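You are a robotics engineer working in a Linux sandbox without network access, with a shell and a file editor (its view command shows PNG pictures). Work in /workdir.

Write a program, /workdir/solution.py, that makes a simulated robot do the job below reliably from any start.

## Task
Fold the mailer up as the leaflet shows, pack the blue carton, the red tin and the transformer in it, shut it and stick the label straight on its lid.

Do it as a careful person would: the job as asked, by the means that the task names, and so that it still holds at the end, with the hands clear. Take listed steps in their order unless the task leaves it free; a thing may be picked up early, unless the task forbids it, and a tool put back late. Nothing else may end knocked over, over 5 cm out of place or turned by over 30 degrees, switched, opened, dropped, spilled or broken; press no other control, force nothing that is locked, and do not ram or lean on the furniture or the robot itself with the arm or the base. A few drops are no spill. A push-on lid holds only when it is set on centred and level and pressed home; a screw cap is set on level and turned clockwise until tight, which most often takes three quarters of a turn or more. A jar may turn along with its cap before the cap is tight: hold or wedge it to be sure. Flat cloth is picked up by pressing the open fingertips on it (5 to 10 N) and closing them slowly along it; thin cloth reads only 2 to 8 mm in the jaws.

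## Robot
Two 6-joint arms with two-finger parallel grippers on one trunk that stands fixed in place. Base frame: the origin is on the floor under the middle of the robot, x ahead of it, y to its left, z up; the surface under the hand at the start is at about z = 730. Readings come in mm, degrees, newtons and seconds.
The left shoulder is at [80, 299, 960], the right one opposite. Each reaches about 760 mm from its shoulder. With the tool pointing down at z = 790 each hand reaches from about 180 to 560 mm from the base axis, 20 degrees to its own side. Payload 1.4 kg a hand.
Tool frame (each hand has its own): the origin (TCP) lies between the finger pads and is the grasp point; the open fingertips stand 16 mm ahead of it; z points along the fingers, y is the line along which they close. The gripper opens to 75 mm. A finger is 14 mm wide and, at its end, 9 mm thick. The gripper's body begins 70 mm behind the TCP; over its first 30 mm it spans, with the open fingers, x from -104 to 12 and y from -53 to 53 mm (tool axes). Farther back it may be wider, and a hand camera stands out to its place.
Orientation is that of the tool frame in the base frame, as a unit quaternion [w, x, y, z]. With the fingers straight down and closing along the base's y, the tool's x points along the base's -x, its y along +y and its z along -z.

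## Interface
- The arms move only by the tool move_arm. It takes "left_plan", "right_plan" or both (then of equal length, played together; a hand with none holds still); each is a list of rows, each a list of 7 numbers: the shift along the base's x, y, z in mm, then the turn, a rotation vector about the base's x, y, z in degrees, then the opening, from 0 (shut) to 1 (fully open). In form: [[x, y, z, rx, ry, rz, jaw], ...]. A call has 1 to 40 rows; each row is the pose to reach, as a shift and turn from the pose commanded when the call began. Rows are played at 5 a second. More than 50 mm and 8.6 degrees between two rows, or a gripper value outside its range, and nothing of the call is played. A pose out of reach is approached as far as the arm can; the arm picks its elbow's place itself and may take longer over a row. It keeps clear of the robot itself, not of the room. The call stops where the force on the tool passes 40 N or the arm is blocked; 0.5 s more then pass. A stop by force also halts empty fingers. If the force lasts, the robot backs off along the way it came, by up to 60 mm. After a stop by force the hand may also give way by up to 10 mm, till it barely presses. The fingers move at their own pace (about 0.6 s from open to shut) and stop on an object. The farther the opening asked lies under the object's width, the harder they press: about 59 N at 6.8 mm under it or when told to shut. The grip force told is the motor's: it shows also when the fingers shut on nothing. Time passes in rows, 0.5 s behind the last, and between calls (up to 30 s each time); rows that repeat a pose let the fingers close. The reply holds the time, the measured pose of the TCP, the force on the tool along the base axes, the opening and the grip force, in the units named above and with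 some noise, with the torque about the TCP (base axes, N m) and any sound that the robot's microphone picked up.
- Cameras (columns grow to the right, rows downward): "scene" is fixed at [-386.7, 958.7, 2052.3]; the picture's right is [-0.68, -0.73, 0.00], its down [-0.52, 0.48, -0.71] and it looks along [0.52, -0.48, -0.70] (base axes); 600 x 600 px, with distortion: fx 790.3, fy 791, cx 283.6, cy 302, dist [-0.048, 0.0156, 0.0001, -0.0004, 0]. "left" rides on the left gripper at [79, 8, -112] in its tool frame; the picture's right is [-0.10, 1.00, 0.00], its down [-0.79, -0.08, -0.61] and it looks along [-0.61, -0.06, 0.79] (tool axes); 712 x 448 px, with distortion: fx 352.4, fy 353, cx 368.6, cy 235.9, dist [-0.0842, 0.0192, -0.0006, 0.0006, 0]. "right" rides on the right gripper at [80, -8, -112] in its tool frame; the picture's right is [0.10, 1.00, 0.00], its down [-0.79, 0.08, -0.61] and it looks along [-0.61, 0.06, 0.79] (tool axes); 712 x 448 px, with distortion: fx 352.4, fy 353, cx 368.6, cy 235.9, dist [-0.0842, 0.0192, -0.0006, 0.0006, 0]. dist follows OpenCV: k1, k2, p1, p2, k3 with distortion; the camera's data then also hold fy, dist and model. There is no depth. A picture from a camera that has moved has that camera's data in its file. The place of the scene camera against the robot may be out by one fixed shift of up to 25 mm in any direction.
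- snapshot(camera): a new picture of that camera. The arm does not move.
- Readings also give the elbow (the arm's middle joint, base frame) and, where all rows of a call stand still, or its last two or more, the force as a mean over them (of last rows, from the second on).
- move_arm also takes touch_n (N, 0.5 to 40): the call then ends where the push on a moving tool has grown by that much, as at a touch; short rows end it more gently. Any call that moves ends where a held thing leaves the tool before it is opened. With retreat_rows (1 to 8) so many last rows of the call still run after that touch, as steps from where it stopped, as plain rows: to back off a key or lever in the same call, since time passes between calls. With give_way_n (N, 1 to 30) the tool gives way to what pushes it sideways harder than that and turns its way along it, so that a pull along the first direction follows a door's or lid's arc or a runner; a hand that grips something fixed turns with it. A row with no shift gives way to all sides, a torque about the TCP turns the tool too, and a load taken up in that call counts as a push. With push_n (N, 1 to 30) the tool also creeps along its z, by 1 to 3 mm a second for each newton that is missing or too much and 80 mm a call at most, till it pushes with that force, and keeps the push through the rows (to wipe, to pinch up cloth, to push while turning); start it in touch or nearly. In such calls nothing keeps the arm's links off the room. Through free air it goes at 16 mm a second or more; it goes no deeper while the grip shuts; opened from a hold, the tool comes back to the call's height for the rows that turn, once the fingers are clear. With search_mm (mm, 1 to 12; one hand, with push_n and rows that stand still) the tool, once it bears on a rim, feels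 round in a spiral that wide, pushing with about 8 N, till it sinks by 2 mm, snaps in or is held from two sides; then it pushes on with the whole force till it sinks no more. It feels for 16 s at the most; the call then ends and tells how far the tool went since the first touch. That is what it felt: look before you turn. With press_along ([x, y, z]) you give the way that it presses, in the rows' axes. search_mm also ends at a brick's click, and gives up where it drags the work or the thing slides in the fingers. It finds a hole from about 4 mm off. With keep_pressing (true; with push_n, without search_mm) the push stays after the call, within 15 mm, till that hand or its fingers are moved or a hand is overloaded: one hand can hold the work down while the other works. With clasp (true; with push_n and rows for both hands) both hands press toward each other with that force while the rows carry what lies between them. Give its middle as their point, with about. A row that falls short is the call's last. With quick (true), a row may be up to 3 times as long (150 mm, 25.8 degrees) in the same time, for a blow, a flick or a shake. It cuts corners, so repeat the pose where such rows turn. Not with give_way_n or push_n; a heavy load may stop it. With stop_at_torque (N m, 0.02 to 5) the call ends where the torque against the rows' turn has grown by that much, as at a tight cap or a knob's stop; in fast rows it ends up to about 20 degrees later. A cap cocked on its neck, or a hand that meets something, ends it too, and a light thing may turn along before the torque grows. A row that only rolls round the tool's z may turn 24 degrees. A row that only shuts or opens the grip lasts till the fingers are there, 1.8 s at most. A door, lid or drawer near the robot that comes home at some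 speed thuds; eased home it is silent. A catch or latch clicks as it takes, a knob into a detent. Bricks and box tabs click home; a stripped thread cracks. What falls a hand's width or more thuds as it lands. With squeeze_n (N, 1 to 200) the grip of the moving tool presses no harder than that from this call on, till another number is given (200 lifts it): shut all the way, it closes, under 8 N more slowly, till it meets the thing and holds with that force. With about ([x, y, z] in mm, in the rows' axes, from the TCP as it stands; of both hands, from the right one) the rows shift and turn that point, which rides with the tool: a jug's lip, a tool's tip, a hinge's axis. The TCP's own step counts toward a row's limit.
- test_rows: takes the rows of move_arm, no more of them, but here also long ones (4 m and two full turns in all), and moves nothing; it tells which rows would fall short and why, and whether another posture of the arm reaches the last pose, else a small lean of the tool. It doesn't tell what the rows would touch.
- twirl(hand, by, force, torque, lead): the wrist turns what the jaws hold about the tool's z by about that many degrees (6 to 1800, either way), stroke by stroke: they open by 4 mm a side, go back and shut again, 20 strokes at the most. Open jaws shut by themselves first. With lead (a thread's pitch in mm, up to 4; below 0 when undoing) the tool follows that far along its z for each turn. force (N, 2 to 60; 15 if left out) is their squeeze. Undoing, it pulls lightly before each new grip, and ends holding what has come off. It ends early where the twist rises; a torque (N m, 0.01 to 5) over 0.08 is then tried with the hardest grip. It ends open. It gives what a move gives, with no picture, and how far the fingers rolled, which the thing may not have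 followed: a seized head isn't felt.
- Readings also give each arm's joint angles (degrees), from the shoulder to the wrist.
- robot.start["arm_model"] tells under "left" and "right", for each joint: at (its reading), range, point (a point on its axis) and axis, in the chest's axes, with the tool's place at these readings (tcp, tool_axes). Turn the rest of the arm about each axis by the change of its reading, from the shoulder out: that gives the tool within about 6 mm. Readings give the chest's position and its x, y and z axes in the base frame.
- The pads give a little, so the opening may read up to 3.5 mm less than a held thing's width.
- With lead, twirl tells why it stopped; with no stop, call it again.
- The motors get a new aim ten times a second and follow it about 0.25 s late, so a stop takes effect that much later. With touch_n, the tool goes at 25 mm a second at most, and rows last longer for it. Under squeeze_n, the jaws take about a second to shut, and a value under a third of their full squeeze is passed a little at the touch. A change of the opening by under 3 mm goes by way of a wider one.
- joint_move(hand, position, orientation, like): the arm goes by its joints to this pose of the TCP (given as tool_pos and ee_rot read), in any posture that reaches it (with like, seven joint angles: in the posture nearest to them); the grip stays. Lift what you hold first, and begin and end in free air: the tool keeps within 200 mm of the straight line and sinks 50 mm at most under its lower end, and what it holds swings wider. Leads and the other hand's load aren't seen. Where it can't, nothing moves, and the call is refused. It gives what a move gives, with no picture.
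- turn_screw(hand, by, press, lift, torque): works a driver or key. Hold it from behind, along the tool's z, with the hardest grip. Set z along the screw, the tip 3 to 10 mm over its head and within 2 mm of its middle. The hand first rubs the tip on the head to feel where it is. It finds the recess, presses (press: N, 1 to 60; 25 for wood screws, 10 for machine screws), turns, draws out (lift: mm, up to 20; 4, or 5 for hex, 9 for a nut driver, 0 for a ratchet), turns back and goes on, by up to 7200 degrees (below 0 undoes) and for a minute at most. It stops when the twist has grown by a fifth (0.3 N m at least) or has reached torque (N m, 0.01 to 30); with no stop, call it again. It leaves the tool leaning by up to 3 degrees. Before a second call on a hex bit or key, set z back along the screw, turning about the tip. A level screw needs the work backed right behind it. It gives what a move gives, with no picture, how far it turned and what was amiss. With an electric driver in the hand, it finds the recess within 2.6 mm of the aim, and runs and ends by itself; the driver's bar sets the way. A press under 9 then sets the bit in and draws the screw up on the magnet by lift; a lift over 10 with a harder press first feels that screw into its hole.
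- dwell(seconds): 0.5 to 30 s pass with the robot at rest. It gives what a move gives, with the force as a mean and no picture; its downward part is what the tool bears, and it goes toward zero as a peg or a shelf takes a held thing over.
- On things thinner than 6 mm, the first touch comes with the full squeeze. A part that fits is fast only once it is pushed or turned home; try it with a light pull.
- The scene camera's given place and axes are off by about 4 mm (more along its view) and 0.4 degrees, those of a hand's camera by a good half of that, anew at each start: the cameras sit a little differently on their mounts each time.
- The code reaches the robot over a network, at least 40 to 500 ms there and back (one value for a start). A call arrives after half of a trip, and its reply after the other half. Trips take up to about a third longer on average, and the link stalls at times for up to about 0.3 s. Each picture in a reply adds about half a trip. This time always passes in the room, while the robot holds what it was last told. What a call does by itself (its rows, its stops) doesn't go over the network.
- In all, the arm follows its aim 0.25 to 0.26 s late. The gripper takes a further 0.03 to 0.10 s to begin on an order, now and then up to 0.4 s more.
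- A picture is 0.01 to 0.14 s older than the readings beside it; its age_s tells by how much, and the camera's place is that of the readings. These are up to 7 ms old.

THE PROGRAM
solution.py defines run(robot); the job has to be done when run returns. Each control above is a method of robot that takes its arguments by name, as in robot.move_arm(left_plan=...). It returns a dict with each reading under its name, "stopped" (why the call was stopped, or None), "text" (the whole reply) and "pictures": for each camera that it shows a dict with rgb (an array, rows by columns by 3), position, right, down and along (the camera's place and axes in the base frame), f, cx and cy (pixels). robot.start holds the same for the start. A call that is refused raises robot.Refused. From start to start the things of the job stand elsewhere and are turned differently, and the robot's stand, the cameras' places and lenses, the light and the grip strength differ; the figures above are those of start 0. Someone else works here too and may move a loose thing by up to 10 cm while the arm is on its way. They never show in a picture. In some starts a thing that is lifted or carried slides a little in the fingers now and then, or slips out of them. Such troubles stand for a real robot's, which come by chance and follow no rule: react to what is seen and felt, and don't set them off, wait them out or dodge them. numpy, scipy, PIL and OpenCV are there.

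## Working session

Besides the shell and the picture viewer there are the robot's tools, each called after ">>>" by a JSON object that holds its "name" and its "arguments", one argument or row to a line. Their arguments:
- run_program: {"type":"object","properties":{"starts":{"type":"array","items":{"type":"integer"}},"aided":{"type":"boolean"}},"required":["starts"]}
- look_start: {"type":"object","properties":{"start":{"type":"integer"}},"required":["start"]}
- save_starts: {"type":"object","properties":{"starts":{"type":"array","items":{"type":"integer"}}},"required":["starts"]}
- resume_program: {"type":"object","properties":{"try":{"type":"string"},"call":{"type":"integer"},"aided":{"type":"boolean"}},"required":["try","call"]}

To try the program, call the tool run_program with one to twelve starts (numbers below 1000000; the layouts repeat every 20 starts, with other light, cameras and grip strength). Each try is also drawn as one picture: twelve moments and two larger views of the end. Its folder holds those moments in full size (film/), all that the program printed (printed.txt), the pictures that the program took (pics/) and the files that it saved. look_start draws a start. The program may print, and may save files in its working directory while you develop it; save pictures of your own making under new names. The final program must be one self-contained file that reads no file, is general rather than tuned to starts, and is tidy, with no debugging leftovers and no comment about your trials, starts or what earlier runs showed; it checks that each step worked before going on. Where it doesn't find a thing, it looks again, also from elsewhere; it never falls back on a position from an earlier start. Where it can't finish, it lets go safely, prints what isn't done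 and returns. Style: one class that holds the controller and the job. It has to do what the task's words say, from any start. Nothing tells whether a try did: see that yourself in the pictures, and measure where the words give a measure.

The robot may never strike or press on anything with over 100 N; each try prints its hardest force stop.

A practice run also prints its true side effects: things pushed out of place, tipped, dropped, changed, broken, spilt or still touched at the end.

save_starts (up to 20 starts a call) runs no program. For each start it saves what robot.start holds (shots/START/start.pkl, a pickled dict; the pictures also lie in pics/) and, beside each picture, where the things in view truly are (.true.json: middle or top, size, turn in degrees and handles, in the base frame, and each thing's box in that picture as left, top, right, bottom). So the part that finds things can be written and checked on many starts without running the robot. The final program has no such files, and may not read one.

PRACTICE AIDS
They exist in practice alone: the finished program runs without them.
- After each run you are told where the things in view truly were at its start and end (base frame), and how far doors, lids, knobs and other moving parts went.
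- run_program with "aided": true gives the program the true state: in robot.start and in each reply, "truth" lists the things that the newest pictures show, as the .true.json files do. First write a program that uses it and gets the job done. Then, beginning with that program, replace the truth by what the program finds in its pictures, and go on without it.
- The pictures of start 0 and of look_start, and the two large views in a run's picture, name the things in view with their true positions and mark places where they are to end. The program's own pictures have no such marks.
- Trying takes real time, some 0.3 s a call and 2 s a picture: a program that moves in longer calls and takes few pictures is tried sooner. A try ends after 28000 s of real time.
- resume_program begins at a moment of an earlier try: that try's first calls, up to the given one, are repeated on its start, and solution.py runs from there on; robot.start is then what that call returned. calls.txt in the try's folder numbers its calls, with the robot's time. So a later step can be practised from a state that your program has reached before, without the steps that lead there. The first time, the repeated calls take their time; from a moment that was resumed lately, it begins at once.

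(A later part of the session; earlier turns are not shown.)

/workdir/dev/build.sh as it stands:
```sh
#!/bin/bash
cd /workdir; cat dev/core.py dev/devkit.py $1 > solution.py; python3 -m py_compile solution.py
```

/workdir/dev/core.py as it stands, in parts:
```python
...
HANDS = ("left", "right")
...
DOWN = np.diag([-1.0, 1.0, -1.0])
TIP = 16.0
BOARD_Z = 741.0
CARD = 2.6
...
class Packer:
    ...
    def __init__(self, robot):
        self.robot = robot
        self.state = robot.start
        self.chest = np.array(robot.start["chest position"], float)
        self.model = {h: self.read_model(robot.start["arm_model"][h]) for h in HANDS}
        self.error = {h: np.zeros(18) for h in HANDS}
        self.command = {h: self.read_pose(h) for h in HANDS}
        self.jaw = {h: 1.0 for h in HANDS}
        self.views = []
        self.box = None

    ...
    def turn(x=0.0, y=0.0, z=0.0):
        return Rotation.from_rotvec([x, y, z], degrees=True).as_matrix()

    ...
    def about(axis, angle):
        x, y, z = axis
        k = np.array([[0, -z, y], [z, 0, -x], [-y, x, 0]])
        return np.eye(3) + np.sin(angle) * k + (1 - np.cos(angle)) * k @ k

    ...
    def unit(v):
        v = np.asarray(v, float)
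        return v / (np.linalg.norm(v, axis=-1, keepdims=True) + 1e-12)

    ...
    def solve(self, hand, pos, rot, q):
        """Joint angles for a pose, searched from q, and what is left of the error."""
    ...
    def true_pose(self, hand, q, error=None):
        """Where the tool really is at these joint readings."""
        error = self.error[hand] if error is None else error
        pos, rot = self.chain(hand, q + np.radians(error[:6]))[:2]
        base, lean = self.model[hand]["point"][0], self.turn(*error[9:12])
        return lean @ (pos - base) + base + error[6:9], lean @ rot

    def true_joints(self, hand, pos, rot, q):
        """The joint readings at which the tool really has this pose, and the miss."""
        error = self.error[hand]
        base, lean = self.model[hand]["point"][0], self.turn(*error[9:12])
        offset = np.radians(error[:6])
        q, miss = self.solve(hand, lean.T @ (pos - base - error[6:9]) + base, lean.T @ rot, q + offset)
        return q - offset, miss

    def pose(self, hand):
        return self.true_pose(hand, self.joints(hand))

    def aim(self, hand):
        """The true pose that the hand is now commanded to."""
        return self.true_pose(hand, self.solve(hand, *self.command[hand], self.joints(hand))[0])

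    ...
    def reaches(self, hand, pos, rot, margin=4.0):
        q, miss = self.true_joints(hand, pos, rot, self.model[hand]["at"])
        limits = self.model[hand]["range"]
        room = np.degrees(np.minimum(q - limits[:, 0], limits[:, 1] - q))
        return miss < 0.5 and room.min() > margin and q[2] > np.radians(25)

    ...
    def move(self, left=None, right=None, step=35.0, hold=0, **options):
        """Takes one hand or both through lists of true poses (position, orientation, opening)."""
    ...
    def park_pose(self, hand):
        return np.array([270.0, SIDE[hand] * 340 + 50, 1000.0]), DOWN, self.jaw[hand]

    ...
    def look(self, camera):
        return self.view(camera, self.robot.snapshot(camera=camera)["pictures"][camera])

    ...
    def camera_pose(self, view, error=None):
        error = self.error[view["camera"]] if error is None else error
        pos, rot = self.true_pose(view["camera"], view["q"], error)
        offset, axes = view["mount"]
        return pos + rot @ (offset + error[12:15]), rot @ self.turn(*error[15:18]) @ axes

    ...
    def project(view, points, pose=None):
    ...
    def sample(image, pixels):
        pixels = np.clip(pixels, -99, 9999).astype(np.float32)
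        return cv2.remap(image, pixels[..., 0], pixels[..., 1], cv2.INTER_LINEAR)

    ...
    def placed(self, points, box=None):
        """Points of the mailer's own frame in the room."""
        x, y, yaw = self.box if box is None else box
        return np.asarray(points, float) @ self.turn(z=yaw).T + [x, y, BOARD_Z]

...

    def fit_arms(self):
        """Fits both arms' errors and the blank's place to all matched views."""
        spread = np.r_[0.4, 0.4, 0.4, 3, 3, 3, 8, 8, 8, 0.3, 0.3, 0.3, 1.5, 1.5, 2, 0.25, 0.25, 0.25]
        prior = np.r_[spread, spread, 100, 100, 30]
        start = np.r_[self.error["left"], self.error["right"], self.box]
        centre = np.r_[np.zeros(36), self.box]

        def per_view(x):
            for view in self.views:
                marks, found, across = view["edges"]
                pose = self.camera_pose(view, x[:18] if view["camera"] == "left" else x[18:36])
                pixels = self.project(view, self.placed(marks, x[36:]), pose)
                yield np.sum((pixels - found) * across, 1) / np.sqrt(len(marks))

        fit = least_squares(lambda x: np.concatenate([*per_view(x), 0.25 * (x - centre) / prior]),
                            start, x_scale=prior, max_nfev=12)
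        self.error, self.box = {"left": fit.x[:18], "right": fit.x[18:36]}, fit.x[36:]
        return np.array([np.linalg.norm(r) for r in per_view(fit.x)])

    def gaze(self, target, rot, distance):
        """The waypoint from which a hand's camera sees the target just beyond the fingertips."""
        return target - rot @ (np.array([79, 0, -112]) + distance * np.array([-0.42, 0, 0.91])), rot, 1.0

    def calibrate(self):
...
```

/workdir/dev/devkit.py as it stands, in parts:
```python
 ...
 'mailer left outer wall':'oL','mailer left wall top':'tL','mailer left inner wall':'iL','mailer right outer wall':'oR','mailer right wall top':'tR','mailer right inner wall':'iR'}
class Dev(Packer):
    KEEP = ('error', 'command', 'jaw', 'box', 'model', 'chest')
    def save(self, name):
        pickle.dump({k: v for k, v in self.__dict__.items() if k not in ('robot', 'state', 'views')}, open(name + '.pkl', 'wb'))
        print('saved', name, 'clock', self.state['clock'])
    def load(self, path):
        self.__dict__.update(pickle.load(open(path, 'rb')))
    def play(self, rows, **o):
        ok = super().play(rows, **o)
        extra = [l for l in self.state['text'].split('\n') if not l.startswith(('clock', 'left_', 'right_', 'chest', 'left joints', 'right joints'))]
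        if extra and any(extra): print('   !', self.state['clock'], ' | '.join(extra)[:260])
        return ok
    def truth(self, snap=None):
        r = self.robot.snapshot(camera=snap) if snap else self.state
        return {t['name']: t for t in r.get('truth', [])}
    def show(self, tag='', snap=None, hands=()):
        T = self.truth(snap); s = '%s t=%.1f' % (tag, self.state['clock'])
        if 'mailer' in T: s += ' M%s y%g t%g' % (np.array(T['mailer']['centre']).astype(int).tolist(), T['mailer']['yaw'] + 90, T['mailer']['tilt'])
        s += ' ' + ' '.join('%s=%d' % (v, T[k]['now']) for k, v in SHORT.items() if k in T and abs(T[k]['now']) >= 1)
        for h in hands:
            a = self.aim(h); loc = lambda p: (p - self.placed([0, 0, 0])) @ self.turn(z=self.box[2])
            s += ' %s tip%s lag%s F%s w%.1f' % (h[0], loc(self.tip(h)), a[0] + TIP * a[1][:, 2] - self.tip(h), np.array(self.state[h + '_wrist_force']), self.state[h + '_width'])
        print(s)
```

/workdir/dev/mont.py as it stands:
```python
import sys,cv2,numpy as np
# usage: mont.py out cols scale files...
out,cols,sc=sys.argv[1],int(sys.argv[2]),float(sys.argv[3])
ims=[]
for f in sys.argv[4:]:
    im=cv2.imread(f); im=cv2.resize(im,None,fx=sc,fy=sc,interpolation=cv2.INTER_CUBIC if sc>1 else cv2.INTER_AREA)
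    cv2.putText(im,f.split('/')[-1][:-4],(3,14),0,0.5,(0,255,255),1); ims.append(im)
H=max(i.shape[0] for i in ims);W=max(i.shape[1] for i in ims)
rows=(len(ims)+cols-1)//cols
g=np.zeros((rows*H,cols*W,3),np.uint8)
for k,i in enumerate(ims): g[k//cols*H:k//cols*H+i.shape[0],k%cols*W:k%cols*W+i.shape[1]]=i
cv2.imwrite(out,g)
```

```bash
cd /workdir; python3 - <<'E'
s=open('dev/devkit.py').read()
s=s.replace("class Dev(Packer):\n","""class Count:
    def __init__(s, r): s.r = r; s.n = 0; s.start = r.start; s.Refused = r.Refused
    def __getattr__(s, k):
        f = getattr(s.r, k)
        def g(**kw):
            s.n += 1
            return f(**kw)
        return g
class Dev(Packer):
    def __init__(self, robot, path=None):
        if path: self.robot = Count(robot); self.state = robot.start; self.views = []; self.load(path); self.robot.n = self.ncalls
        else: super().__init__(Count(robot))
""").replace("""        pickle.dump({k""","""        self.move(left=[(*self.aim('left'), self.jaw['left'])]) if 0 else None
        self.state = self.robot.dwell(seconds=0.5); self.ncalls = self.robot.n
        pickle.dump({k""").replace("print('saved', name, 'clock', self.state['clock'])","print('saved', name, 'call', self.ncalls, 'clock', self.state['clock'])").replace("        self.move(left=[(*self.aim('left'), self.jaw['left'])]) if 0 else None\n","")
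s=s.replace("if extra and any(extra): print('   !', self.state['clock'], ' | '.join(extra)[:260])","if extra and any(extra): print('   !', self.state['clock'], ' | '.join(extra).replace('hand out of reach, approached as far as the arm can','SHORT')[:200])")
s+='''
def finish():
    sys.stdout.flush()
    if isinstance(sys.stdout, Tee): sys.stdout = sys.__stdout__
class Tee:
    def __init__(s): s.f = open('log.txt', 'w')
    def write(s, t): s.f.write(t); s.f.flush()
    def flush(s): pass
def run(robot):
    import traceback
    old = sys.stdout; sys.stdout = Tee()
    try: main(robot)
    except Exception: print(traceback.format_exc()[-1500:])
    sys.stdout = old
'''
open('dev/devkit.py','w').write(s)
E
cat > dev/last.sh <<'E'
#!/bin/bash
cd /workdir; n=$(ls runs | tail -1 | cut -d_ -f1); for d in runs/${n}_*; do echo "== $d"; cut -c1-${1:-220} $d/log.txt; done
E
chmod +x dev/last.sh
cat > dev/e2.py <<'E'
def main(robot):
    d = Dev(robot)
    r = d.calibrate()
    pickle.dump(d.views,open('views.pkl','wb'))
    d.save('cal')
    out=[]
    T=d.turn
    # right hand sits for the portrait, left camera looks along -y
    Rl=T(z=-90)@T(y=-30)@DOWN
    for name,Rr,jaw in (('side',DOWN,0.),('side',DOWN,1.),('front',T(z=-90)@DOWN,1.),('front',T(z=-90)@DOWN,.3),('front',T(z=-90)@DOWN,0.),('back',T(z=90)@DOWN,0.)):
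        pr=np.array([330.,-70,900])
        d.move(right=[(pr,Rr,jaw)],hold=3)
        for dist,up in ((260,40),(380,90)):
            tgt=pr+[20,0,up]
            g=(tgt-Rl@(np.array([79,0,-112])+dist*np.array([-0.5,0,0.866])),Rl,1.)
            if not d.reaches('left',*g[:2]): print('no reach',g[0])
            d.move(left=[g],hold=1)
            out.append((name,jaw,d.pose('right'),d.look('left')))
    pickle.dump(out,open('portrait.pkl','wb'))
    d.move(**{h:[d.park_pose(h)] for h in HANDS})
    r=d.robot.test_rows(right_plan=[[-100,200,-200,0,0,0,1]]); print(r)
E
dev/build.sh dev/e2.py
```

```text
(no output)
```

>>> {"name": "run_program", "arguments": {
  "starts": [9],
  "aided": true
}}

```text
start 9: the program ran to its end; ended at 62 s after 44 calls; force stops 0; side effects: none; picture: runs/007_start9/film.png
truly, at the start (base frame, mm): mailer middle [324.0, 65.0, 742.0], turned -90.0 degrees; blue carton middle [545.0, 303.0, 752.0], turned 91.0 degrees; mailer inside top [328.0, 65.0, 744.0], turned -90.0 degrees; red tin middle [370.0, 329.0, 751.0], turned -144.0 degrees; transformer middle [545.0, 369.0, 752.0], turned 177.0 degrees; label middle [492.0, -210.0, 816.0], turned -90.0 degrees; mailer right front ear middle [237.0, -51.0, 742.0], turned to -0.0 degrees (shut 90.0, open 0.0); mailer right outer wall middle [324.0, -58.0, 742.0], turned to 0.0 degrees (shut 90.0, open 0.0); mailer right wall top middle [324.0, -90.0, 742.0], turned to -0.0 degrees (shut 90.0, open 0.0); mailer right inner wall middle [324.0, -122.0, 742.0], turned to -0.0 degrees (shut 90.0, open 0.0); mailer left inner wall middle [324.0, 252.0, 742.0], turned to -0.0 degrees (shut 90.0, open 0.0); mailer front wall middle [236.0, 65.0, 742.0],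 turned to 0.0 degrees (shut 90.0, open 0.0); mailer left wall top middle [324.0, 220.0, 742.0], turned to -0.0 degrees (shut 90.0, open 0.0); mailer right back ear middle [411.0, -51.0, 742.0], turned to 0.0 degrees (shut 90.0, open 0.0); mailer left outer wall middle [324.0, 187.0, 742.0], turned to 0.0 degrees (shut 90.0, open 0.0); packing board middle [394.0, 65.0, 735.0], turned -90.0 degrees
truly, at the end (base frame, mm): mailer middle [324.0, 65.0, 742.0], turned -90.0 degrees; blue carton middle [545.0, 303.0, 752.0], turned 91.0 degrees; mailer inside top [328.0, 65.0, 744.0], turned -90.0 degrees; red tin middle [370.0, 329.0, 751.0], turned -144.0 degrees; transformer middle [545.0, 369.0, 752.0], turned 177.0 degrees; label middle [492.0, -210.0, 816.0], turned -90.0 degrees; mailer right outer wall middle [324.0, -58.0, 742.0], turned to 0.0 degrees (shut 90.0, open 0.0); mailer right wall top middle [324.0, -90.0, 742.0], turned to -0.0 degrees (shut 90.0, open 0.0); mailer right inner wall middle [324.0, -122.0, 742.0], turned to -0.0 degrees (shut 90.0, open 0.0); mailer right back ear middle [411.0, -51.0, 742.0], turned to 0.0 degrees (shut 90.0, open 0.0); mailer right front ear middle [237.0, -51.0, 742.0], turned to -0.0 degrees (shut 90.0, open 0.0); packing board middle [394.0, 65.0, 735.0], turned -90.0 degrees; mailer back wall middle [412.0, 65.0, 742.0], turned to -0.0 degrees (shut 90.0, open 0.0); mailer front wall middle [236.0, 65.0, 742.0], turned to 0.0 degrees (shut 90.0, open 0.0); mailer right lid wing middle [500.0, -39.0, 742.0], turned to 0.0 degrees (shut 90.0, open 0.0); mailer lid middle [498.0, 65.0, 742.0], turned to -0.0 degrees (shut 90.0, open 0.0)
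truly, parts that move: mailer right front ear turns from 90 (shut) to 0 (open) degrees: -0 at the start, -0 to -0 on the way, -0 at the end; mailer right outer wall turns from 90 (shut) to 0 (open) degrees: 0 at the start, 0 to 0 on the way, 0 at the end; mailer right wall top turns from 90 (shut) to 0 (open) degrees: -0 at the start, -0 to -0 on the way, -0 at the end; mailer right inner wall turns from 90 (shut) to 0 (open) degrees: -0 at the start, -0 to -0 on the way, -0 at the end; mailer left inner wall turns from 90 (shut) to 0 (open) degrees: -0 at the start, -0 to -0 on the way, -0 at the end; mailer front wall turns from 90 (shut) to 0 (open) degrees: 0 at the start, 0 to 0 on the way, 0 at the end; mailer left wall top turns from 90 (shut) to 0 (open) degrees: -0 at the start, -0 to -0 on the way, -0 at the end; mailer right back ear turns from 90 (shut) to 0 (open) degrees: 0 at the start, 0 to 0 on the way, 0 at the end
```

```bash
cd /workdir; dev/last.sh 500; cat > /tmp/a.py <<'E'
import sys;sys.path.insert(0,'dev')
from core import *
import pickle
out=pickle.load(open('runs/007_start9/portrait.pkl','rb'))
ims=[]
k=2
for i in (1,5,11,0,4,8):
    name,jaw,(p,R),v=out[i]
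    a=np.arange(-130,130,1/k);z=np.arange(-230,40,1/k)
    Z,A=np.meshgrid(z,a,indexing='ij')
    L=np.stack([A,0*A,Z],-1) if name=='side' else np.stack([0*A,A,Z],-1)
    im=Packer.sample(v['rgb'],Packer.project(v,L@R.T+p)); im=(255*(im/255)**.6).astype(np.uint8).copy()
    for x in range(-120,130,20):
        cv2.putText(im,str(x),((x+130)*k-12,10),0,.33,(255,255,0))
        for zz in range(-220,40,20): cv2.circle(im,((x+130)*k,(zz+230)*k),1,(255,0,0),-1)
    for zz in range(-220,40,20): cv2.putText(im,str(zz),(0,(zz+230)*k),0,.33,(255,255,0))
    ims.append(im)
cv2.imwrite('pics/m.png',np.vstack([np.hstack(ims[:3]),np.hstack(ims[3:])])[...,::-1])
E
python3 /tmp/a.py
```

```text
== runs/007_start9
saved cal call 40 clock 55.0
   ! 61.1 left SHORT: row 13 (row 13: the arm would meet the other arm; short by 22.0 mm and 5.0 degrees)
no reach [ 350.   134.7 1122.5]
Traceback (most recent call last):
  File "solution.py", line 435, in run
    try: main(robot)
         ~~~~^^^^^^^
  File "solution.py", line 454, in main
    d.move(left=[g],hold=1)
    ~~~~~~^^^^^^^^^^^^^^^^^
  File "solution.py", line 161, in move
    if not self.play(rows[:40], **options):
           ~~~~~~~~~^^^^^^^^^^^^^^^^^^^^^^
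  File "solution.py", line 409, in play
    ok = super().play(rows, **o)
  File "solution.py", line 173, in play
    self.state = self.robot.move_arm(**plans, **options)
                 ~~~~~~~~~~~~~~~~~~~^^^^^^^^^^^^^^^^^^^^
  File "solution.py", line 395, in g
    return f(**kw)
Refused: row 4 steps farther than a row can; nothing moved
Traceback (most recent call last):
  File "/tmp/a.py", line 4, in <module>
    out=pickle.load(open('runs/007_start9/portrait.pkl','rb'))
                    ~~~~^^^^^^^^^^^^^^^^^^^^^^^^^^^^^^^^^^^^^
FileNotFoundError: [Errno 2] No such file or directory: 'runs/007_start9/portrait.pkl'
```

View /workdir/pics/m.png

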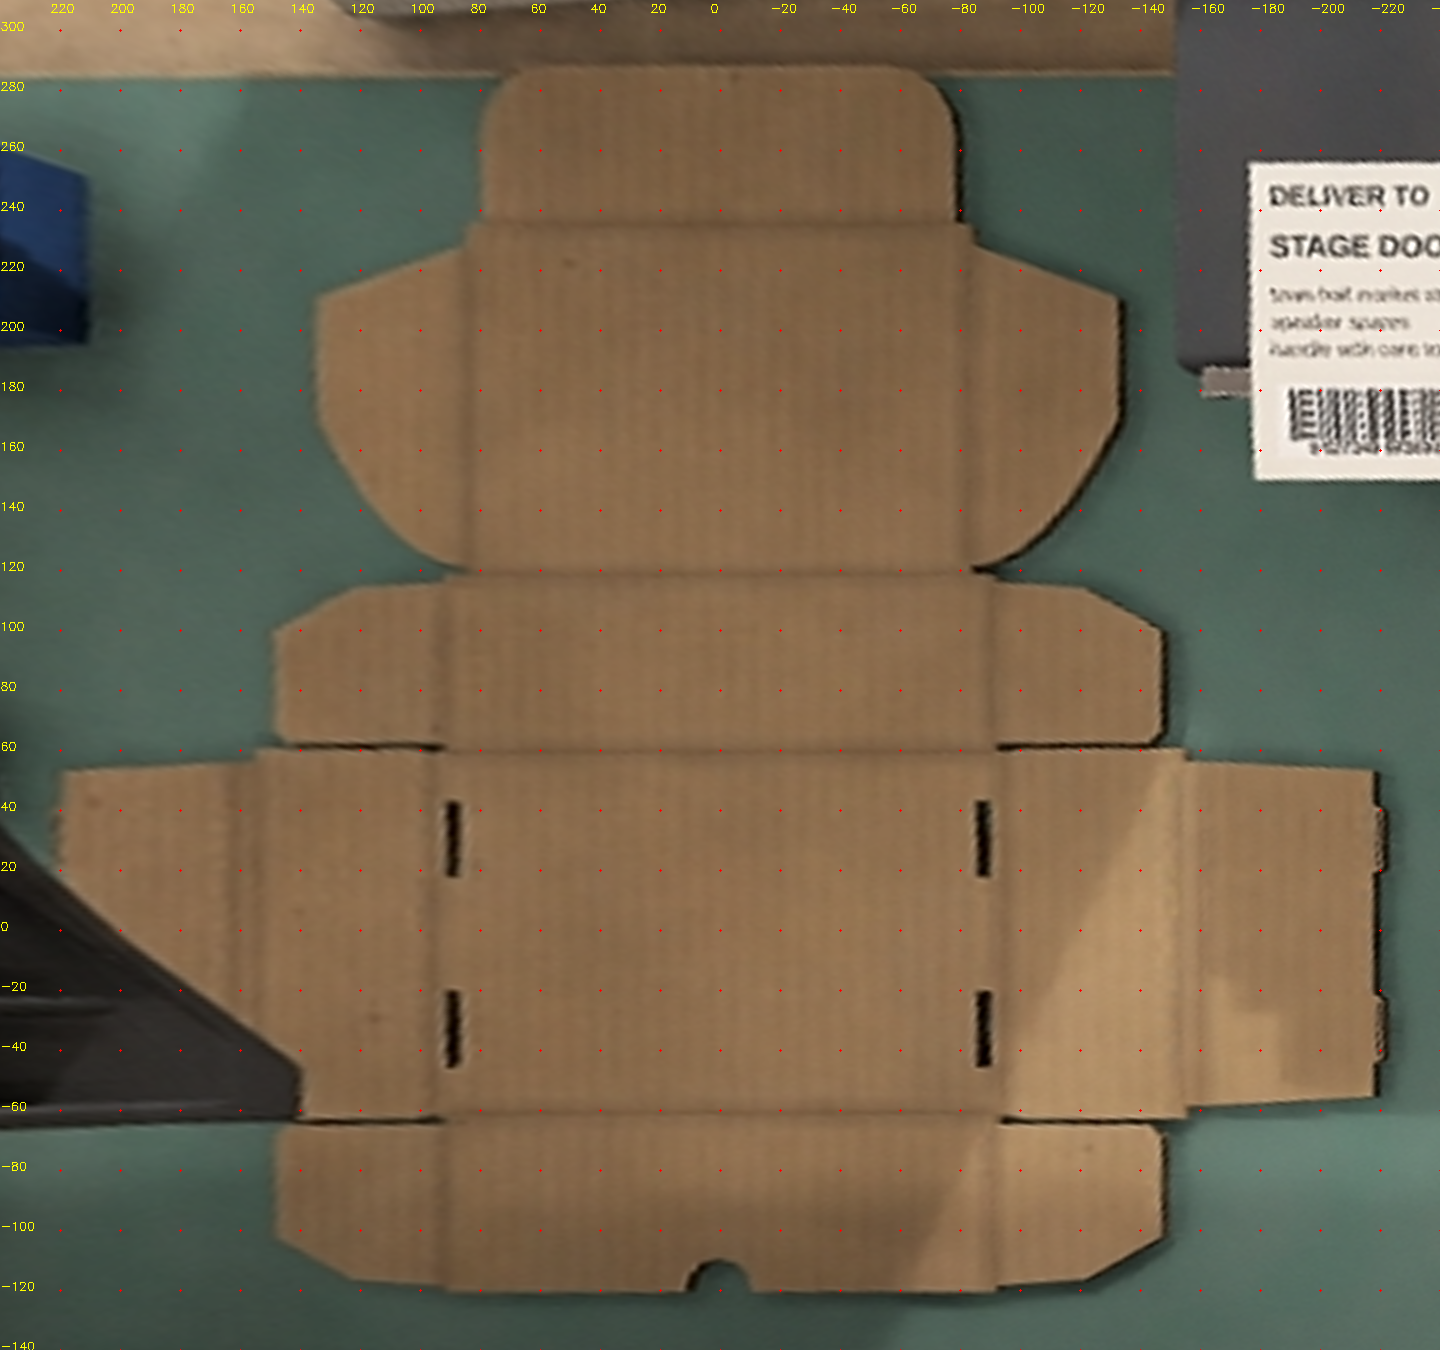

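```bash
cd /workdir; cat > dev/e2.py <<'E'
def main(robot):
    d = Dev(robot,'/workdir/runs/007_start9/cal.pkl')
    out=[]
    T=d.turn
    v=d.look('scene')
    pr=np.array([520.,-170,940])
    w=d.unit(pr-[60,0,0]-v['pos']); z=d.unit(np.array([1,0,0.])-w*w[0])
    Rs=np.array([np.cross(w,z),w,z]).T
    d.move(right=[(pr+[-50,-100,60],T(y=-70)@DOWN,0.)])
    for name,ang,jaw in (('side',0,0.),('side',0,1.),('front',-90,1.),('front',-90,.3),('front',-90,0.),('side',180,0.),('front',90,0.),('front',90,1.)):
        R=Rs@T(z=ang)
        if not d.reaches('right',pr,R): print('no',name,ang); continue
        d.move(right=[(pr,R,jaw)],hold=3)
        out.append((name,jaw,d.pose('right'),d.look('scene')))
    pickle.dump(out,open('portrait.pkl','wb'))
    d.move(right=[(pr+[-50,-100,60],T(y=-70)@DOWN,0.)])
    d.move(**{h:[d.park_pose(h)] for h in HANDS})
    r=d.robot.test_rows(right_plan=[[-100,200,-200,0,0,0,1]]); print(r)
E
dev/build.sh dev/e2.py; rm pics/m.png
```

```text
(no output)
```

>>> {"name": "resume_program", "arguments": {
  "try": "007_start9",
  "call": 40,
  "aided": true
}}

```text
start 9: the program ran to its end; ended at 61 s after 5 calls; force stops 0; side effects: none; picture: runs/008_start9/film.png
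truly, at the start (base frame, mm): mailer middle [324.0, 65.0, 742.0], turned -90.0 degrees; blue carton middle [545.0, 303.0, 752.0], turned 91.0 degrees; mailer inside top [328.0, 65.0, 744.0], turned -90.0 degrees; red tin middle [370.0, 329.0, 751.0], turned -144.0 degrees; transformer middle [545.0, 369.0, 752.0], turned 177.0 degrees; label middle [492.0, -210.0, 816.0], turned -90.0 degrees; mailer right front ear middle [237.0, -51.0, 742.0], turned to -0.0 degrees (shut 90.0, open 0.0); mailer right outer wall middle [324.0, -58.0, 742.0], turned to 0.0 degrees (shut 90.0, open 0.0); mailer right wall top middle [324.0, -90.0, 742.0], turned to -0.0 degrees (shut 90.0, open 0.0); mailer right inner wall middle [324.0, -122.0, 742.0], turned to -0.0 degrees (shut 90.0, open 0.0); mailer left inner wall middle [324.0, 252.0, 742.0], turned to -0.0 degrees (shut 90.0, open 0.0); mailer front wall middle [236.0, 65.0, 742.0], turned to 0.0 degrees (shut 90.0, open 0.0); mailer left wall top middle [324.0, 220.0, 742.0], turned to -0.0 degrees (shut 90.0, open 0.0); mailer right back ear middle [411.0, -51.0, 742.0], turned to 0.0 degrees (shut 90.0, open 0.0); mailer left outer wall middle [324.0, 187.0, 742.0], turned to 0.0 degrees (shut 90.0, open 0.0); packing board middle [394.0, 65.0, 735.0], turned -90.0 degrees
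truly, at the end (base frame, mm): mailer middle [324.0, 65.0, 742.0], turned -90.0 degrees; blue carton middle [545.0, 303.0, 752.0], turned 91.0 degrees; mailer inside top [328.0, 65.0, 744.0], turned -90.0 degrees; red tin middle [370.0, 329.0, 751.0], turned -144.0 degrees; transformer middle [545.0, 369.0, 752.0], turned 177.0 degrees; label middle [492.0, -210.0, 816.0], turned -90.0 degrees; mailer left inner wall middle [324.0, 252.0, 742.0], turned to -0.0 degrees (shut 90.0, open 0.0); mailer left wall top middle [324.0, 220.0, 742.0], turned to -0.0 degrees (shut 90.0, open 0.0); mailer right inner wall middle [324.0, -122.0, 742.0], turned to -0.0 degrees (shut 90.0, open 0.0); mailer left front ear middle [237.0, 181.0, 742.0], turned to -0.0 degrees (shut 90.0, open 0.0); mailer left outer wall middle [324.0, 187.0, 742.0], turned to 0.0 degrees (shut 90.0, open 0.0); mailer right wall top middle [324.0, -90.0, 742.0], turned to -0.0 degrees (shut 90.0, open 0.0); cable reeler supply drum middle [70.0, 680.0, 1030.0], turned to 0.0 degrees (shut 0.0, open 360.0); mailer right outer wall middle [324.0, -58.0, 742.0], turned to 0.0 degrees (shut 90.0, open 0.0); mailer right front ear middle [237.0, -51.0, 742.0], turned to -0.0 degrees (shut 90.0, open 0.0); label feeder middle [530.0, -210.0, 778.0], turned -90.0 degrees
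truly, parts that move: mailer right front ear turns from 90 (shut) to 0 (open) degrees: -0 at the start, -0 to -0 on the way, -0 at the end; mailer right outer wall turns from 90 (shut) to 0 (open) degrees: 0 at the start, 0 to 0 on the way, 0 at the end; mailer right wall top turns from 90 (shut) to 0 (open) degrees: -0 at the start, -0 to -0 on the way, -0 at the end; mailer right inner wall turns from 90 (shut) to 0 (open) degrees: -0 at the start, -0 to -0 on the way, -0 at the end; mailer left inner wall turns from 90 (shut) to 0 (open) degrees: -0 at the start, -0 to -0 on the way, -0 at the end; mailer front wall turns from 90 (shut) to 0 (open) degrees: 0 at the start, 0 to 0 on the way, 0 at the end; mailer left wall top turns from 90 (shut) to 0 (open) degrees: -0 at the start, -0 to -0 on the way, -0 at the end; mailer right back ear turns from 90 (shut) to 0 (open) degrees: 0 at the start, 0 to 0 on the way, 0 at the end
```

```bash
cd /workdir; dev/last.sh 700
```

```text
== runs/008_start9
no side 0
no side 0
no front -90
no front -90
no front -90
no side 180
no front 90
no front 90
{'stopped': None, 'text': "right hand would fall short: row 1 (row 1: the arm would meet the robot's body; short by 9.0 mm and 0.0 degrees; no clear posture reaches the last pose from here)", 'right hand would fall short': "row 1 (row 1: the arm would meet the robot's body; short by 9.0 mm and 0.0 degrees; no clear posture reaches the last pose from here)", 'truth': [{'name': 'mailer', 'centre': [324.0, 65.0, 742.0], 'size': [186.0, 118.0, 3.0], 'yaw': -90.0, 'tilt': 0, 'foot_top_z': [741.0, 744.0]}, {'name': 'blue carton', 'centre': [545.0, 303.0, 752.0], 'size': [56.0, 56.0, 22.0], 'yaw': 91.0, 'tilt': 0, 'foot_top_z': [741.0, 763.0]}, {'name': 'mailer inside', 'top': [328.0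, 65.0, 744.0],
```

```bash
cd /workdir; cat > dev/e2.py <<'E'
def main(robot):
    d = Dev(robot,'/workdir/runs/007_start9/cal.pkl')
    out=[]
    T=d.turn
    v=d.look('scene')
    pr=np.array([470.,-40,900])
    w=d.unit(pr+[0,0,50]-v['pos']); z0=d.unit(np.array([0,0,-1.])+w*w[2])
    best=None
    for a in range(-90,91,15):
        z=d.about(w,np.radians(a))@z0
        Rs=np.array([np.cross(w,z),w,z]).T
        ok=[b for b in (0,90,180,-90) if d.reaches('right',pr,Rs@T(z=b))]
        if best is None or len(ok)>len(best[1]): best=(Rs,ok,a)
    print(best)
    Rs,ok,a=best
    ok.sort(key=lambda b:d.true_joints('right',pr,Rs@T(z=b),d.model['right']['at'])[0][5])
    for ang in ok:
      for jaw in (0.,1.):
        R=Rs@T(z=ang)
        d.move(right=[(pr,R,jaw)],hold=3)
        out.append(('side' if ang in(0,180) else 'front',jaw,d.pose('right'),d.look('scene')))
    pickle.dump(out,open('portrait.pkl','wb'))
E
dev/build.sh dev/e2.py
```

```text
(no output)
```

>>> {"name": "resume_program", "arguments": {
  "try": "007_start9",
  "call": 40
}}

```text
start 9: the program ran to its end; ended at 74 s after 13 calls; force stops 0; side effects: none; picture: runs/009_start9/film.png
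truly, at the start (base frame, mm): mailer middle [324.0, 65.0, 742.0], turned -90.0 degrees; blue carton middle [545.0, 303.0, 752.0], turned 91.0 degrees; mailer inside top [328.0, 65.0, 744.0], turned -90.0 degrees; red tin middle [370.0, 329.0, 751.0], turned -144.0 degrees; transformer middle [545.0, 369.0, 752.0], turned 177.0 degrees; label middle [492.0, -210.0, 816.0], turned -90.0 degrees; mailer right front ear middle [237.0, -51.0, 742.0], turned to -0.0 degrees (shut 90.0, open 0.0); mailer right outer wall middle [324.0, -58.0, 742.0], turned to 0.0 degrees (shut 90.0, open 0.0); mailer right wall top middle [324.0, -90.0, 742.0], turned to -0.0 degrees (shut 90.0, open 0.0); mailer right inner wall middle [324.0, -122.0, 742.0], turned to -0.0 degrees (shut 90.0, open 0.0); mailer left inner wall middle [324.0, 252.0, 742.0], turned to -0.0 degrees (shut 90.0, open 0.0); mailer front wall middle [236.0, 65.0, 742.0], turned to 0.0 degrees (shut 90.0, open 0.0); mailer left wall top middle [324.0, 220.0, 742.0], turned to -0.0 degrees (shut 90.0, open 0.0); mailer right back ear middle [411.0, -51.0, 742.0], turned to 0.0 degrees (shut 90.0, open 0.0); mailer left outer wall middle [324.0, 187.0, 742.0], turned to 0.0 degrees (shut 90.0, open 0.0); packing board middle [394.0, 65.0, 735.0], turned -90.0 degrees
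truly, at the end (base frame, mm): mailer middle [324.0, 65.0, 742.0], turned -90.0 degrees; blue carton middle [545.0, 303.0, 752.0], turned 91.0 degrees; mailer inside top [328.0, 65.0, 744.0], turned -90.0 degrees; red tin middle [370.0, 329.0, 751.0], turned -144.0 degrees; transformer middle [545.0, 369.0, 752.0], turned 177.0 degrees; label middle [492.0, -210.0, 816.0], turned -90.0 degrees; mailer right lid wing middle [500.0, -39.0, 742.0], turned to 0.0 degrees (shut 90.0, open 0.0); mailer right back ear middle [411.0, -51.0, 742.0], turned to 0.0 degrees (shut 90.0, open 0.0); mailer lid middle [498.0, 65.0, 742.0], turned to -0.0 degrees (shut 90.0, open 0.0); mailer back wall middle [412.0, 65.0, 742.0], turned to -0.0 degrees (shut 90.0, open 0.0); packing board middle [394.0, 65.0, 735.0], turned -90.0 degrees; mailer right outer wall middle [324.0, -58.0, 742.0], turned to 0.0 degrees (shut 90.0, open 0.0); mailer right wall top middle [324.0, -90.0, 742.0], turned to -0.0 degrees (shut 90.0, open 0.0); mailer tuck flap middle [581.0, 65.0, 742.0], turned to -0.0 degrees (shut 90.0, open 0.0); label feeder middle [530.0, -210.0, 778.0], turned -90.0 degrees; mailer right inner wall middle [324.0, -122.0, 742.0], turned to -0.0 degrees (shut 90.0, open 0.0)
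truly, parts that move: mailer right front ear turns from 90 (shut) to 0 (open) degrees: -0 at the start, -0 to -0 on the way, -0 at the end; mailer right outer wall turns from 90 (shut) to 0 (open) degrees: 0 at the start, 0 to 0 on the way, 0 at the end; mailer right wall top turns from 90 (shut) to 0 (open) degrees: -0 at the start, -0 to -0 on the way, -0 at the end; mailer right inner wall turns from 90 (shut) to 0 (open) degrees: -0 at the start, -0 to -0 on the way, -0 at the end; mailer left inner wall turns from 90 (shut) to 0 (open) degrees: -0 at the start, -0 to -0 on the way, -0 at the end; mailer front wall turns from 90 (shut) to 0 (open) degrees: 0 at the start, 0 to 0 on the way, 0 at the end; mailer left wall top turns from 90 (shut) to 0 (open) degrees: -0 at the start, -0 to -0 on the way, -0 at the end; mailer right back ear turns from 90 (shut) to 0 (open) degrees: 0 at the start, 0 to 0 on the way, 0 at the end
```

```bash
cd /workdir; dev/last.sh 300; python3 dev/mont.py pics/m.png 3 1 $(ls runs/009*/pics/*scene.png | tail -6)
```

```text
== runs/009_start9
(array([[-0.4,  0.3,  0.9],
       [-0.4,  0.8, -0.5],
       [-0.8, -0.5, -0.2]]), [0, 90, -90], -75)
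```

```bash
cd /workdir; cat > /tmp/a.py <<'E'
import sys;sys.path.insert(0,'dev')
from core import *
import pickle
out=pickle.load(open('runs/009_start9/portrait.pkl','rb'))
ims=[]
k=2
for i in range(6):
    name,jaw,(p,R),v=out[i]
    v['pos']=v['pos']+[9,-11,0]
    a=np.arange(-130,130,1/k);z=np.arange(-230,40,1/k)
    Z,A=np.meshgrid(z,a,indexing='ij')
    L=np.stack([A,0*A,Z],-1) if name=='side' else np.stack([0*A,A,Z],-1)
    im=Packer.sample(v['rgb'],Packer.project(v,L@R.T+p)); im=(255*(im/255)**.6).astype(np.uint8).copy()
    for x in range(-120,130,20):
        cv2.putText(im,str(x),((x+130)*k-12,10),0,.33,(255,255,0))
        for zz in range(-220,40,20): cv2.circle(im,((x+130)*k,(zz+230)*k),1,(255,0,0),-1)
    for zz in range(-220,40,20): cv2.putText(im,str(zz),(0,(zz+230)*k),0,.33,(255,255,0))
    cv2.putText(im,name+str(i),(30,30),0,.6,(255,255,0))
    ims.append(im)
cv2.imwrite('pics/m.png',np.vstack([np.hstack(ims[::2]),np.hstack(ims[1::2])])[...,::-1])
E
python3 /tmp/a.py
```

```text
(no output)
```

View /workdir/pics/m.png

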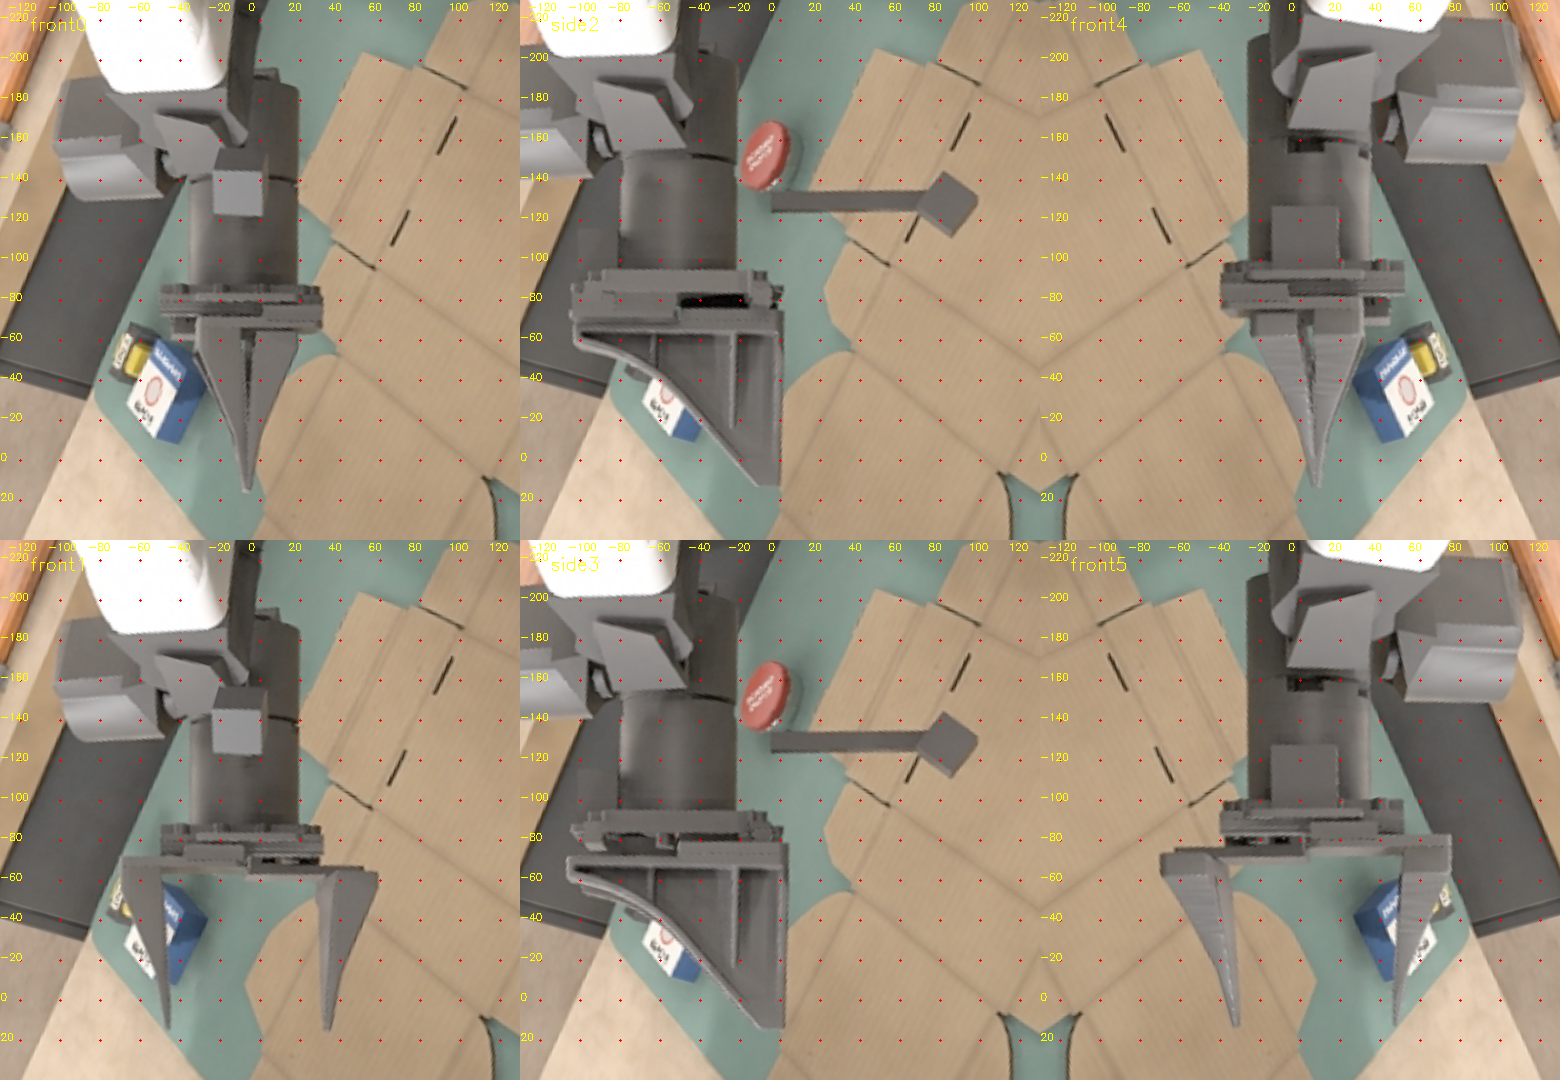

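```bash
cd /workdir
cat > /tmp/a.py <<'E'
import sys;sys.path.insert(0,'dev')
from core import *
import pickle
V=pickle.load(open('runs/007_start9/views.pkl','rb'))
rows=[]
for h in HANDS:
    vs=[v for v in V if v['camera']==h]
    ch=np.mean([np.linalg.norm(v['rgb']-v['rgb'].mean(2,keepdims=True),axis=2) for v in vs],0)
    mx=np.max([v['rgb'].mean(2) for v in vs],0)
    v=vs[0]; off,ax=v['mount']; print(off,ax)
    pts=np.array([[x,y,z] for y in(-37.5,37.5) for x,z in((7,16),(-7,16),(7,0),(7,-20))])
    uv=Packer.project(v,pts,(off,ax)); print(uv.round(1))
    r=[]
    for im in (np.dstack([np.clip(ch*7,0,255)]*3),vs[1]['rgb']):
      for u0 in (uv[0],uv[4]):
        x0,y0=int(u0[0])-40,int(u0[1])-20
        c=cv2.resize(im[y0:y0+80,x0:x0+80],None,fx=5,fy=5,interpolation=cv2.INTER_CUBIC).clip(0,255).astype(np.uint8)
        for u in uv: cv2.circle(c,(int((u[0]-x0+.5)*5),int((u[1]-y0+.5)*5)),3,(255,0,0),-1)
        r.append(c)
    rows.append(np.hstack(r))
cv2.imwrite('pics/m.png',np.vstack(rows)[...,::-1])
E
python3 /tmp/a.py
```

```text
[  79.13228351    8.15253215 -110.95014128] [[-9.86577980e-02 -7.87371333e-01 -6.08533501e-01]
 [ 9.95121360e-01 -7.82714099e-02 -6.00588425e-02]
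 [-3.42164230e-04 -6.11489959e-01  7.91252117e-01]]
[[277.4 194.7]
 [285.3 221.8]
 [268.8 216.4]
 [255.7 249.9]
 [457.7 179. ]
 [456.  207.7]
 [466.4 199.9]
 [479.8 232.4]]
[  79.1649716    -7.8817716  -111.99323356] [[ 0.09795819 -0.78652783 -0.60973615]
 [ 0.99518992  0.07810065  0.05913815]
 [ 0.00110699 -0.61259633  0.79039516]]
[[279.9 177.4]
 [281.5 206. ]
 [271.2 197.9]
 [257.9 230.1]
 [459.2 192.9]
 [451.3 219.9]
 [467.6 214.3]
 [480.4 247.5]]
```

View /workdir/pics/m.png

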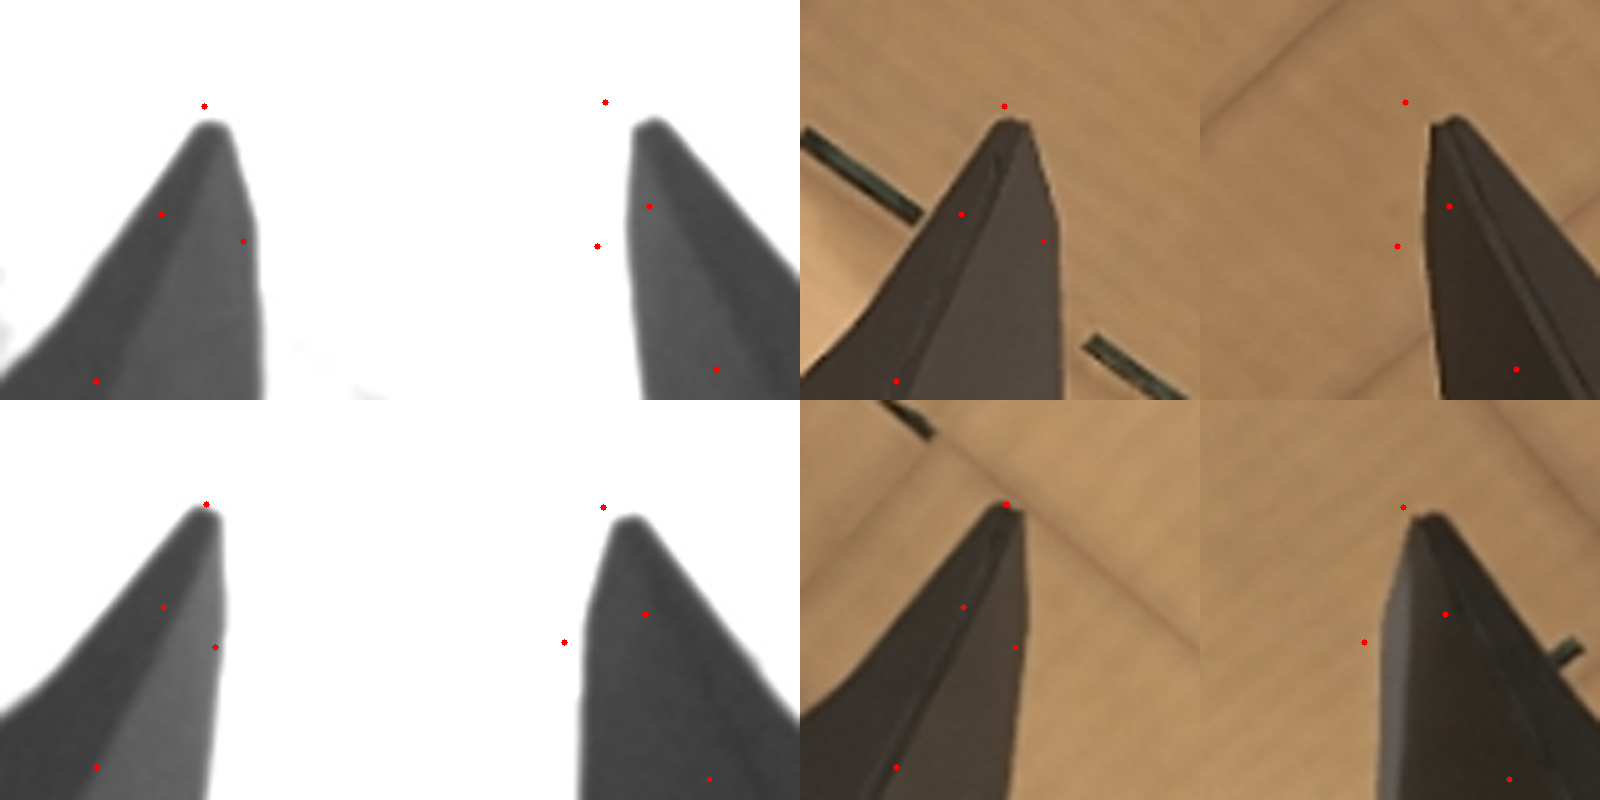

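```bash
cd /workdir; python3 - <<'E'
s=open('dev/core.py').read()
s=s.replace("{h: np.zeros(18) for h in HANDS}","{h: np.zeros(21) for h in HANDS}")
s=s.replace("""        return lean @ (pos - base) + base + error[6:9], lean @ rot
""","""        return lean @ (pos + rot @ error[18:21] - base) + base + error[6:9], lean @ rot
""")
s=s.replace("""        q, miss = self.solve(hand, lean.T @ (pos - base - error[6:9]) + base, lean.T @ rot, q + offset)
""","""        pos = lean.T @ (pos - rot @ error[18:21] - base - error[6:9]) + base
        q, miss = self.solve(hand, pos, lean.T @ rot, q + offset)
""")
a=s.index("    def fit_arms(self):");b=s.index("    def gaze(")
s=s[:a]+'''    def fingertips(self, views):
        """The two open fingertips in a hand's pictures, where they stand still against card and mat."""
        colour = np.mean([np.linalg.norm(v["rgb"] - v["rgb"].mean(2, keepdims=True), axis=2)
                          + 0.3 * v["rgb"].mean(2) for v in views], 0).astype(np.float32)
        found = []
        for near in self.project(views[0], FINGERTIPS, views[0]["mount"]):
            u, v = np.meshgrid(near[0] + np.arange(-28, 28, 0.25), near[1] + np.arange(-22, 40, 0.25))
            patch = self.sample(colour, np.stack([u, v], -1))
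            finger, beyond = np.percentile(patch[-40:], 15), np.median(patch[:24])
            _, labels, stats, _ = cv2.connectedComponentsWithStats((patch < (finger + beyond) / 2).astype(np.uint8))
            if len(stats) < 2 or beyond < 1.5 * finger:
                return None
            mask = labels == 1 + stats[1:, cv2.CC_STAT_AREA].argmax()
            end = mask & (v < v[mask].min() + 4)
            found.append([u[end].mean(), v[end].mean()])
        return np.array(found)

    def fit_arms(self):
        """Fits both arms' errors and the blank's place to all matched views."""
        spread = np.repeat([0.4, 3, 8, 0.3, 1.5, 0.25, 3], 3)
        prior = np.r_[spread, spread, 100, 100, 30]
        start = np.r_[self.error["left"], self.error["right"], self.box]
        centre = np.r_[np.zeros(42), self.box]
        own = {h: [v for v in self.views if v["camera"] == h] for h in HANDS}
        tips = {h: self.fingertips(own[h]) if len(own[h]) > 3 else None for h in HANDS}

        def errors(x):
            return {"left": x[:21], "right": x[21:42]}

        def of_views(x):
            for view in self.views:
                marks, found, across = view["edges"]
                pose = self.camera_pose(view, errors(x)[view["camera"]])
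                pixels = self.project(view, self.placed(marks, x[42:]), pose)
                yield np.sum((pixels - found) * across, 1) / np.sqrt(len(marks))

        def of_tips(x):
            for hand, error in errors(x).items():
                if tips[hand] is not None:
                    offset, axes = own[hand][0]["mount"]
                    mount = offset + error[12:15], self.turn(*error[15:18]) @ axes
                    yield 0.7 * (self.project(own[hand][0], FINGERTIPS, mount) - tips[hand]).ravel()

        fit = least_squares(lambda x: np.concatenate([*of_views(x), *of_tips(x), 0.25 * (x - centre) / prior]),
                            start, x_scale=prior, max_nfev=12)
        self.error, self.box = errors(fit.x), fit.x[42:]
        return np.array([np.linalg.norm(r) for r in of_views(fit.x)])

'''+s[b:]
s=s.replace("BOARD_Z =","FINGERTIPS = np.array([[5.0, -38.7, 15.5], [5.0, 38.7, 15.5]])\nBOARD_Z =")
open('dev/core.py','w').write(s)
E
cat > dev/off.py <<'E'
import sys,pickle;sys.path.insert(0,'/workdir/dev')
import numpy as np,cv2
np.set_printoptions(precision=1,suppress=True,linewidth=170)
class Fake:
    Refused=Exception
    def __init__(s,n): s.start=pickle.load(open(f'/workdir/shots/{n}/start.pkl','rb'))
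E
cat > /tmp/a.py <<'E'
import sys;sys.path.insert(0,'dev')
from off import *
from core import *
out={h:[] for h in HANDS}
for n in range(20):
    d=Packer(Fake(n))
    for h in HANDS:
        v=d.view(h,d.state['pictures'][h]); t=d.fingertips([v])
        if t is None: continue
        f=least_squares(lambda x:(d.project(v,FINGERTIPS+x,v['mount'])-t).ravel(),np.zeros(3))
        if np.abs(f.fun).max()<1.2 and np.abs(f.x).max()<9: out[h].append(np.r_[f.x,d.state[h+'_width'],v['mount'][0]])
for h in HANDS: a=np.array(out[h]);print(h,len(a),np.median(a,0),a.mean(0),a.std(0))
d=Packer(Fake(9)); d.views=pickle.load(open('runs/007_start9/views.pkl','rb')); d.box=np.array([329,64,0.])
print(d.fit_arms(),d.box);print(d.error)
E
python3 /tmp/a.py
```

```text
left 7 [   2.5   -0.6   -2.3   74.9   79.5    7.7 -111.1] [   2.9   -0.3   -2.5   75.    79.5    7.7 -111. ] [1.7 1.1 1.5 0.1 0.3 0.3 0.1]
right 7 [   0.8    0.1   -3.    75.    79.3   -7.5 -112.1] [   1.     0.3   -2.5   75.    79.4   -7.7 -112. ] [1.1 0.8 1.6 0.1 0.3 0.5 0.2]
[0.8 0.9 0.3 1.  0.7 0.5 0.5 0.5 0.6 0.7 1.  0.6 1.  0.6 0.6 0.5 0.9 0.7] [329.6  64.3  -0.3]
{'left': array([-0.3,  0.1,  0.7, -3.1, -1.8, -3.9, -2.1, -2.4,  2.1,  0.4, -0.2,  0.2, -0.7, -2. ,  2.4,  0.1, -0.2, -0.1,  0.5, -0.1, -5. ]), 'right': array([-0.4, -0.1,  0.6, -0.6,  0.4,  2.9,  2.1,  2.4, -2.6, -0.4, -0.2, -0.2, -1. , -1.5,  1.3, -0.1, -0.3, -0.2,  0.4,  0.2, -8.1])}
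```

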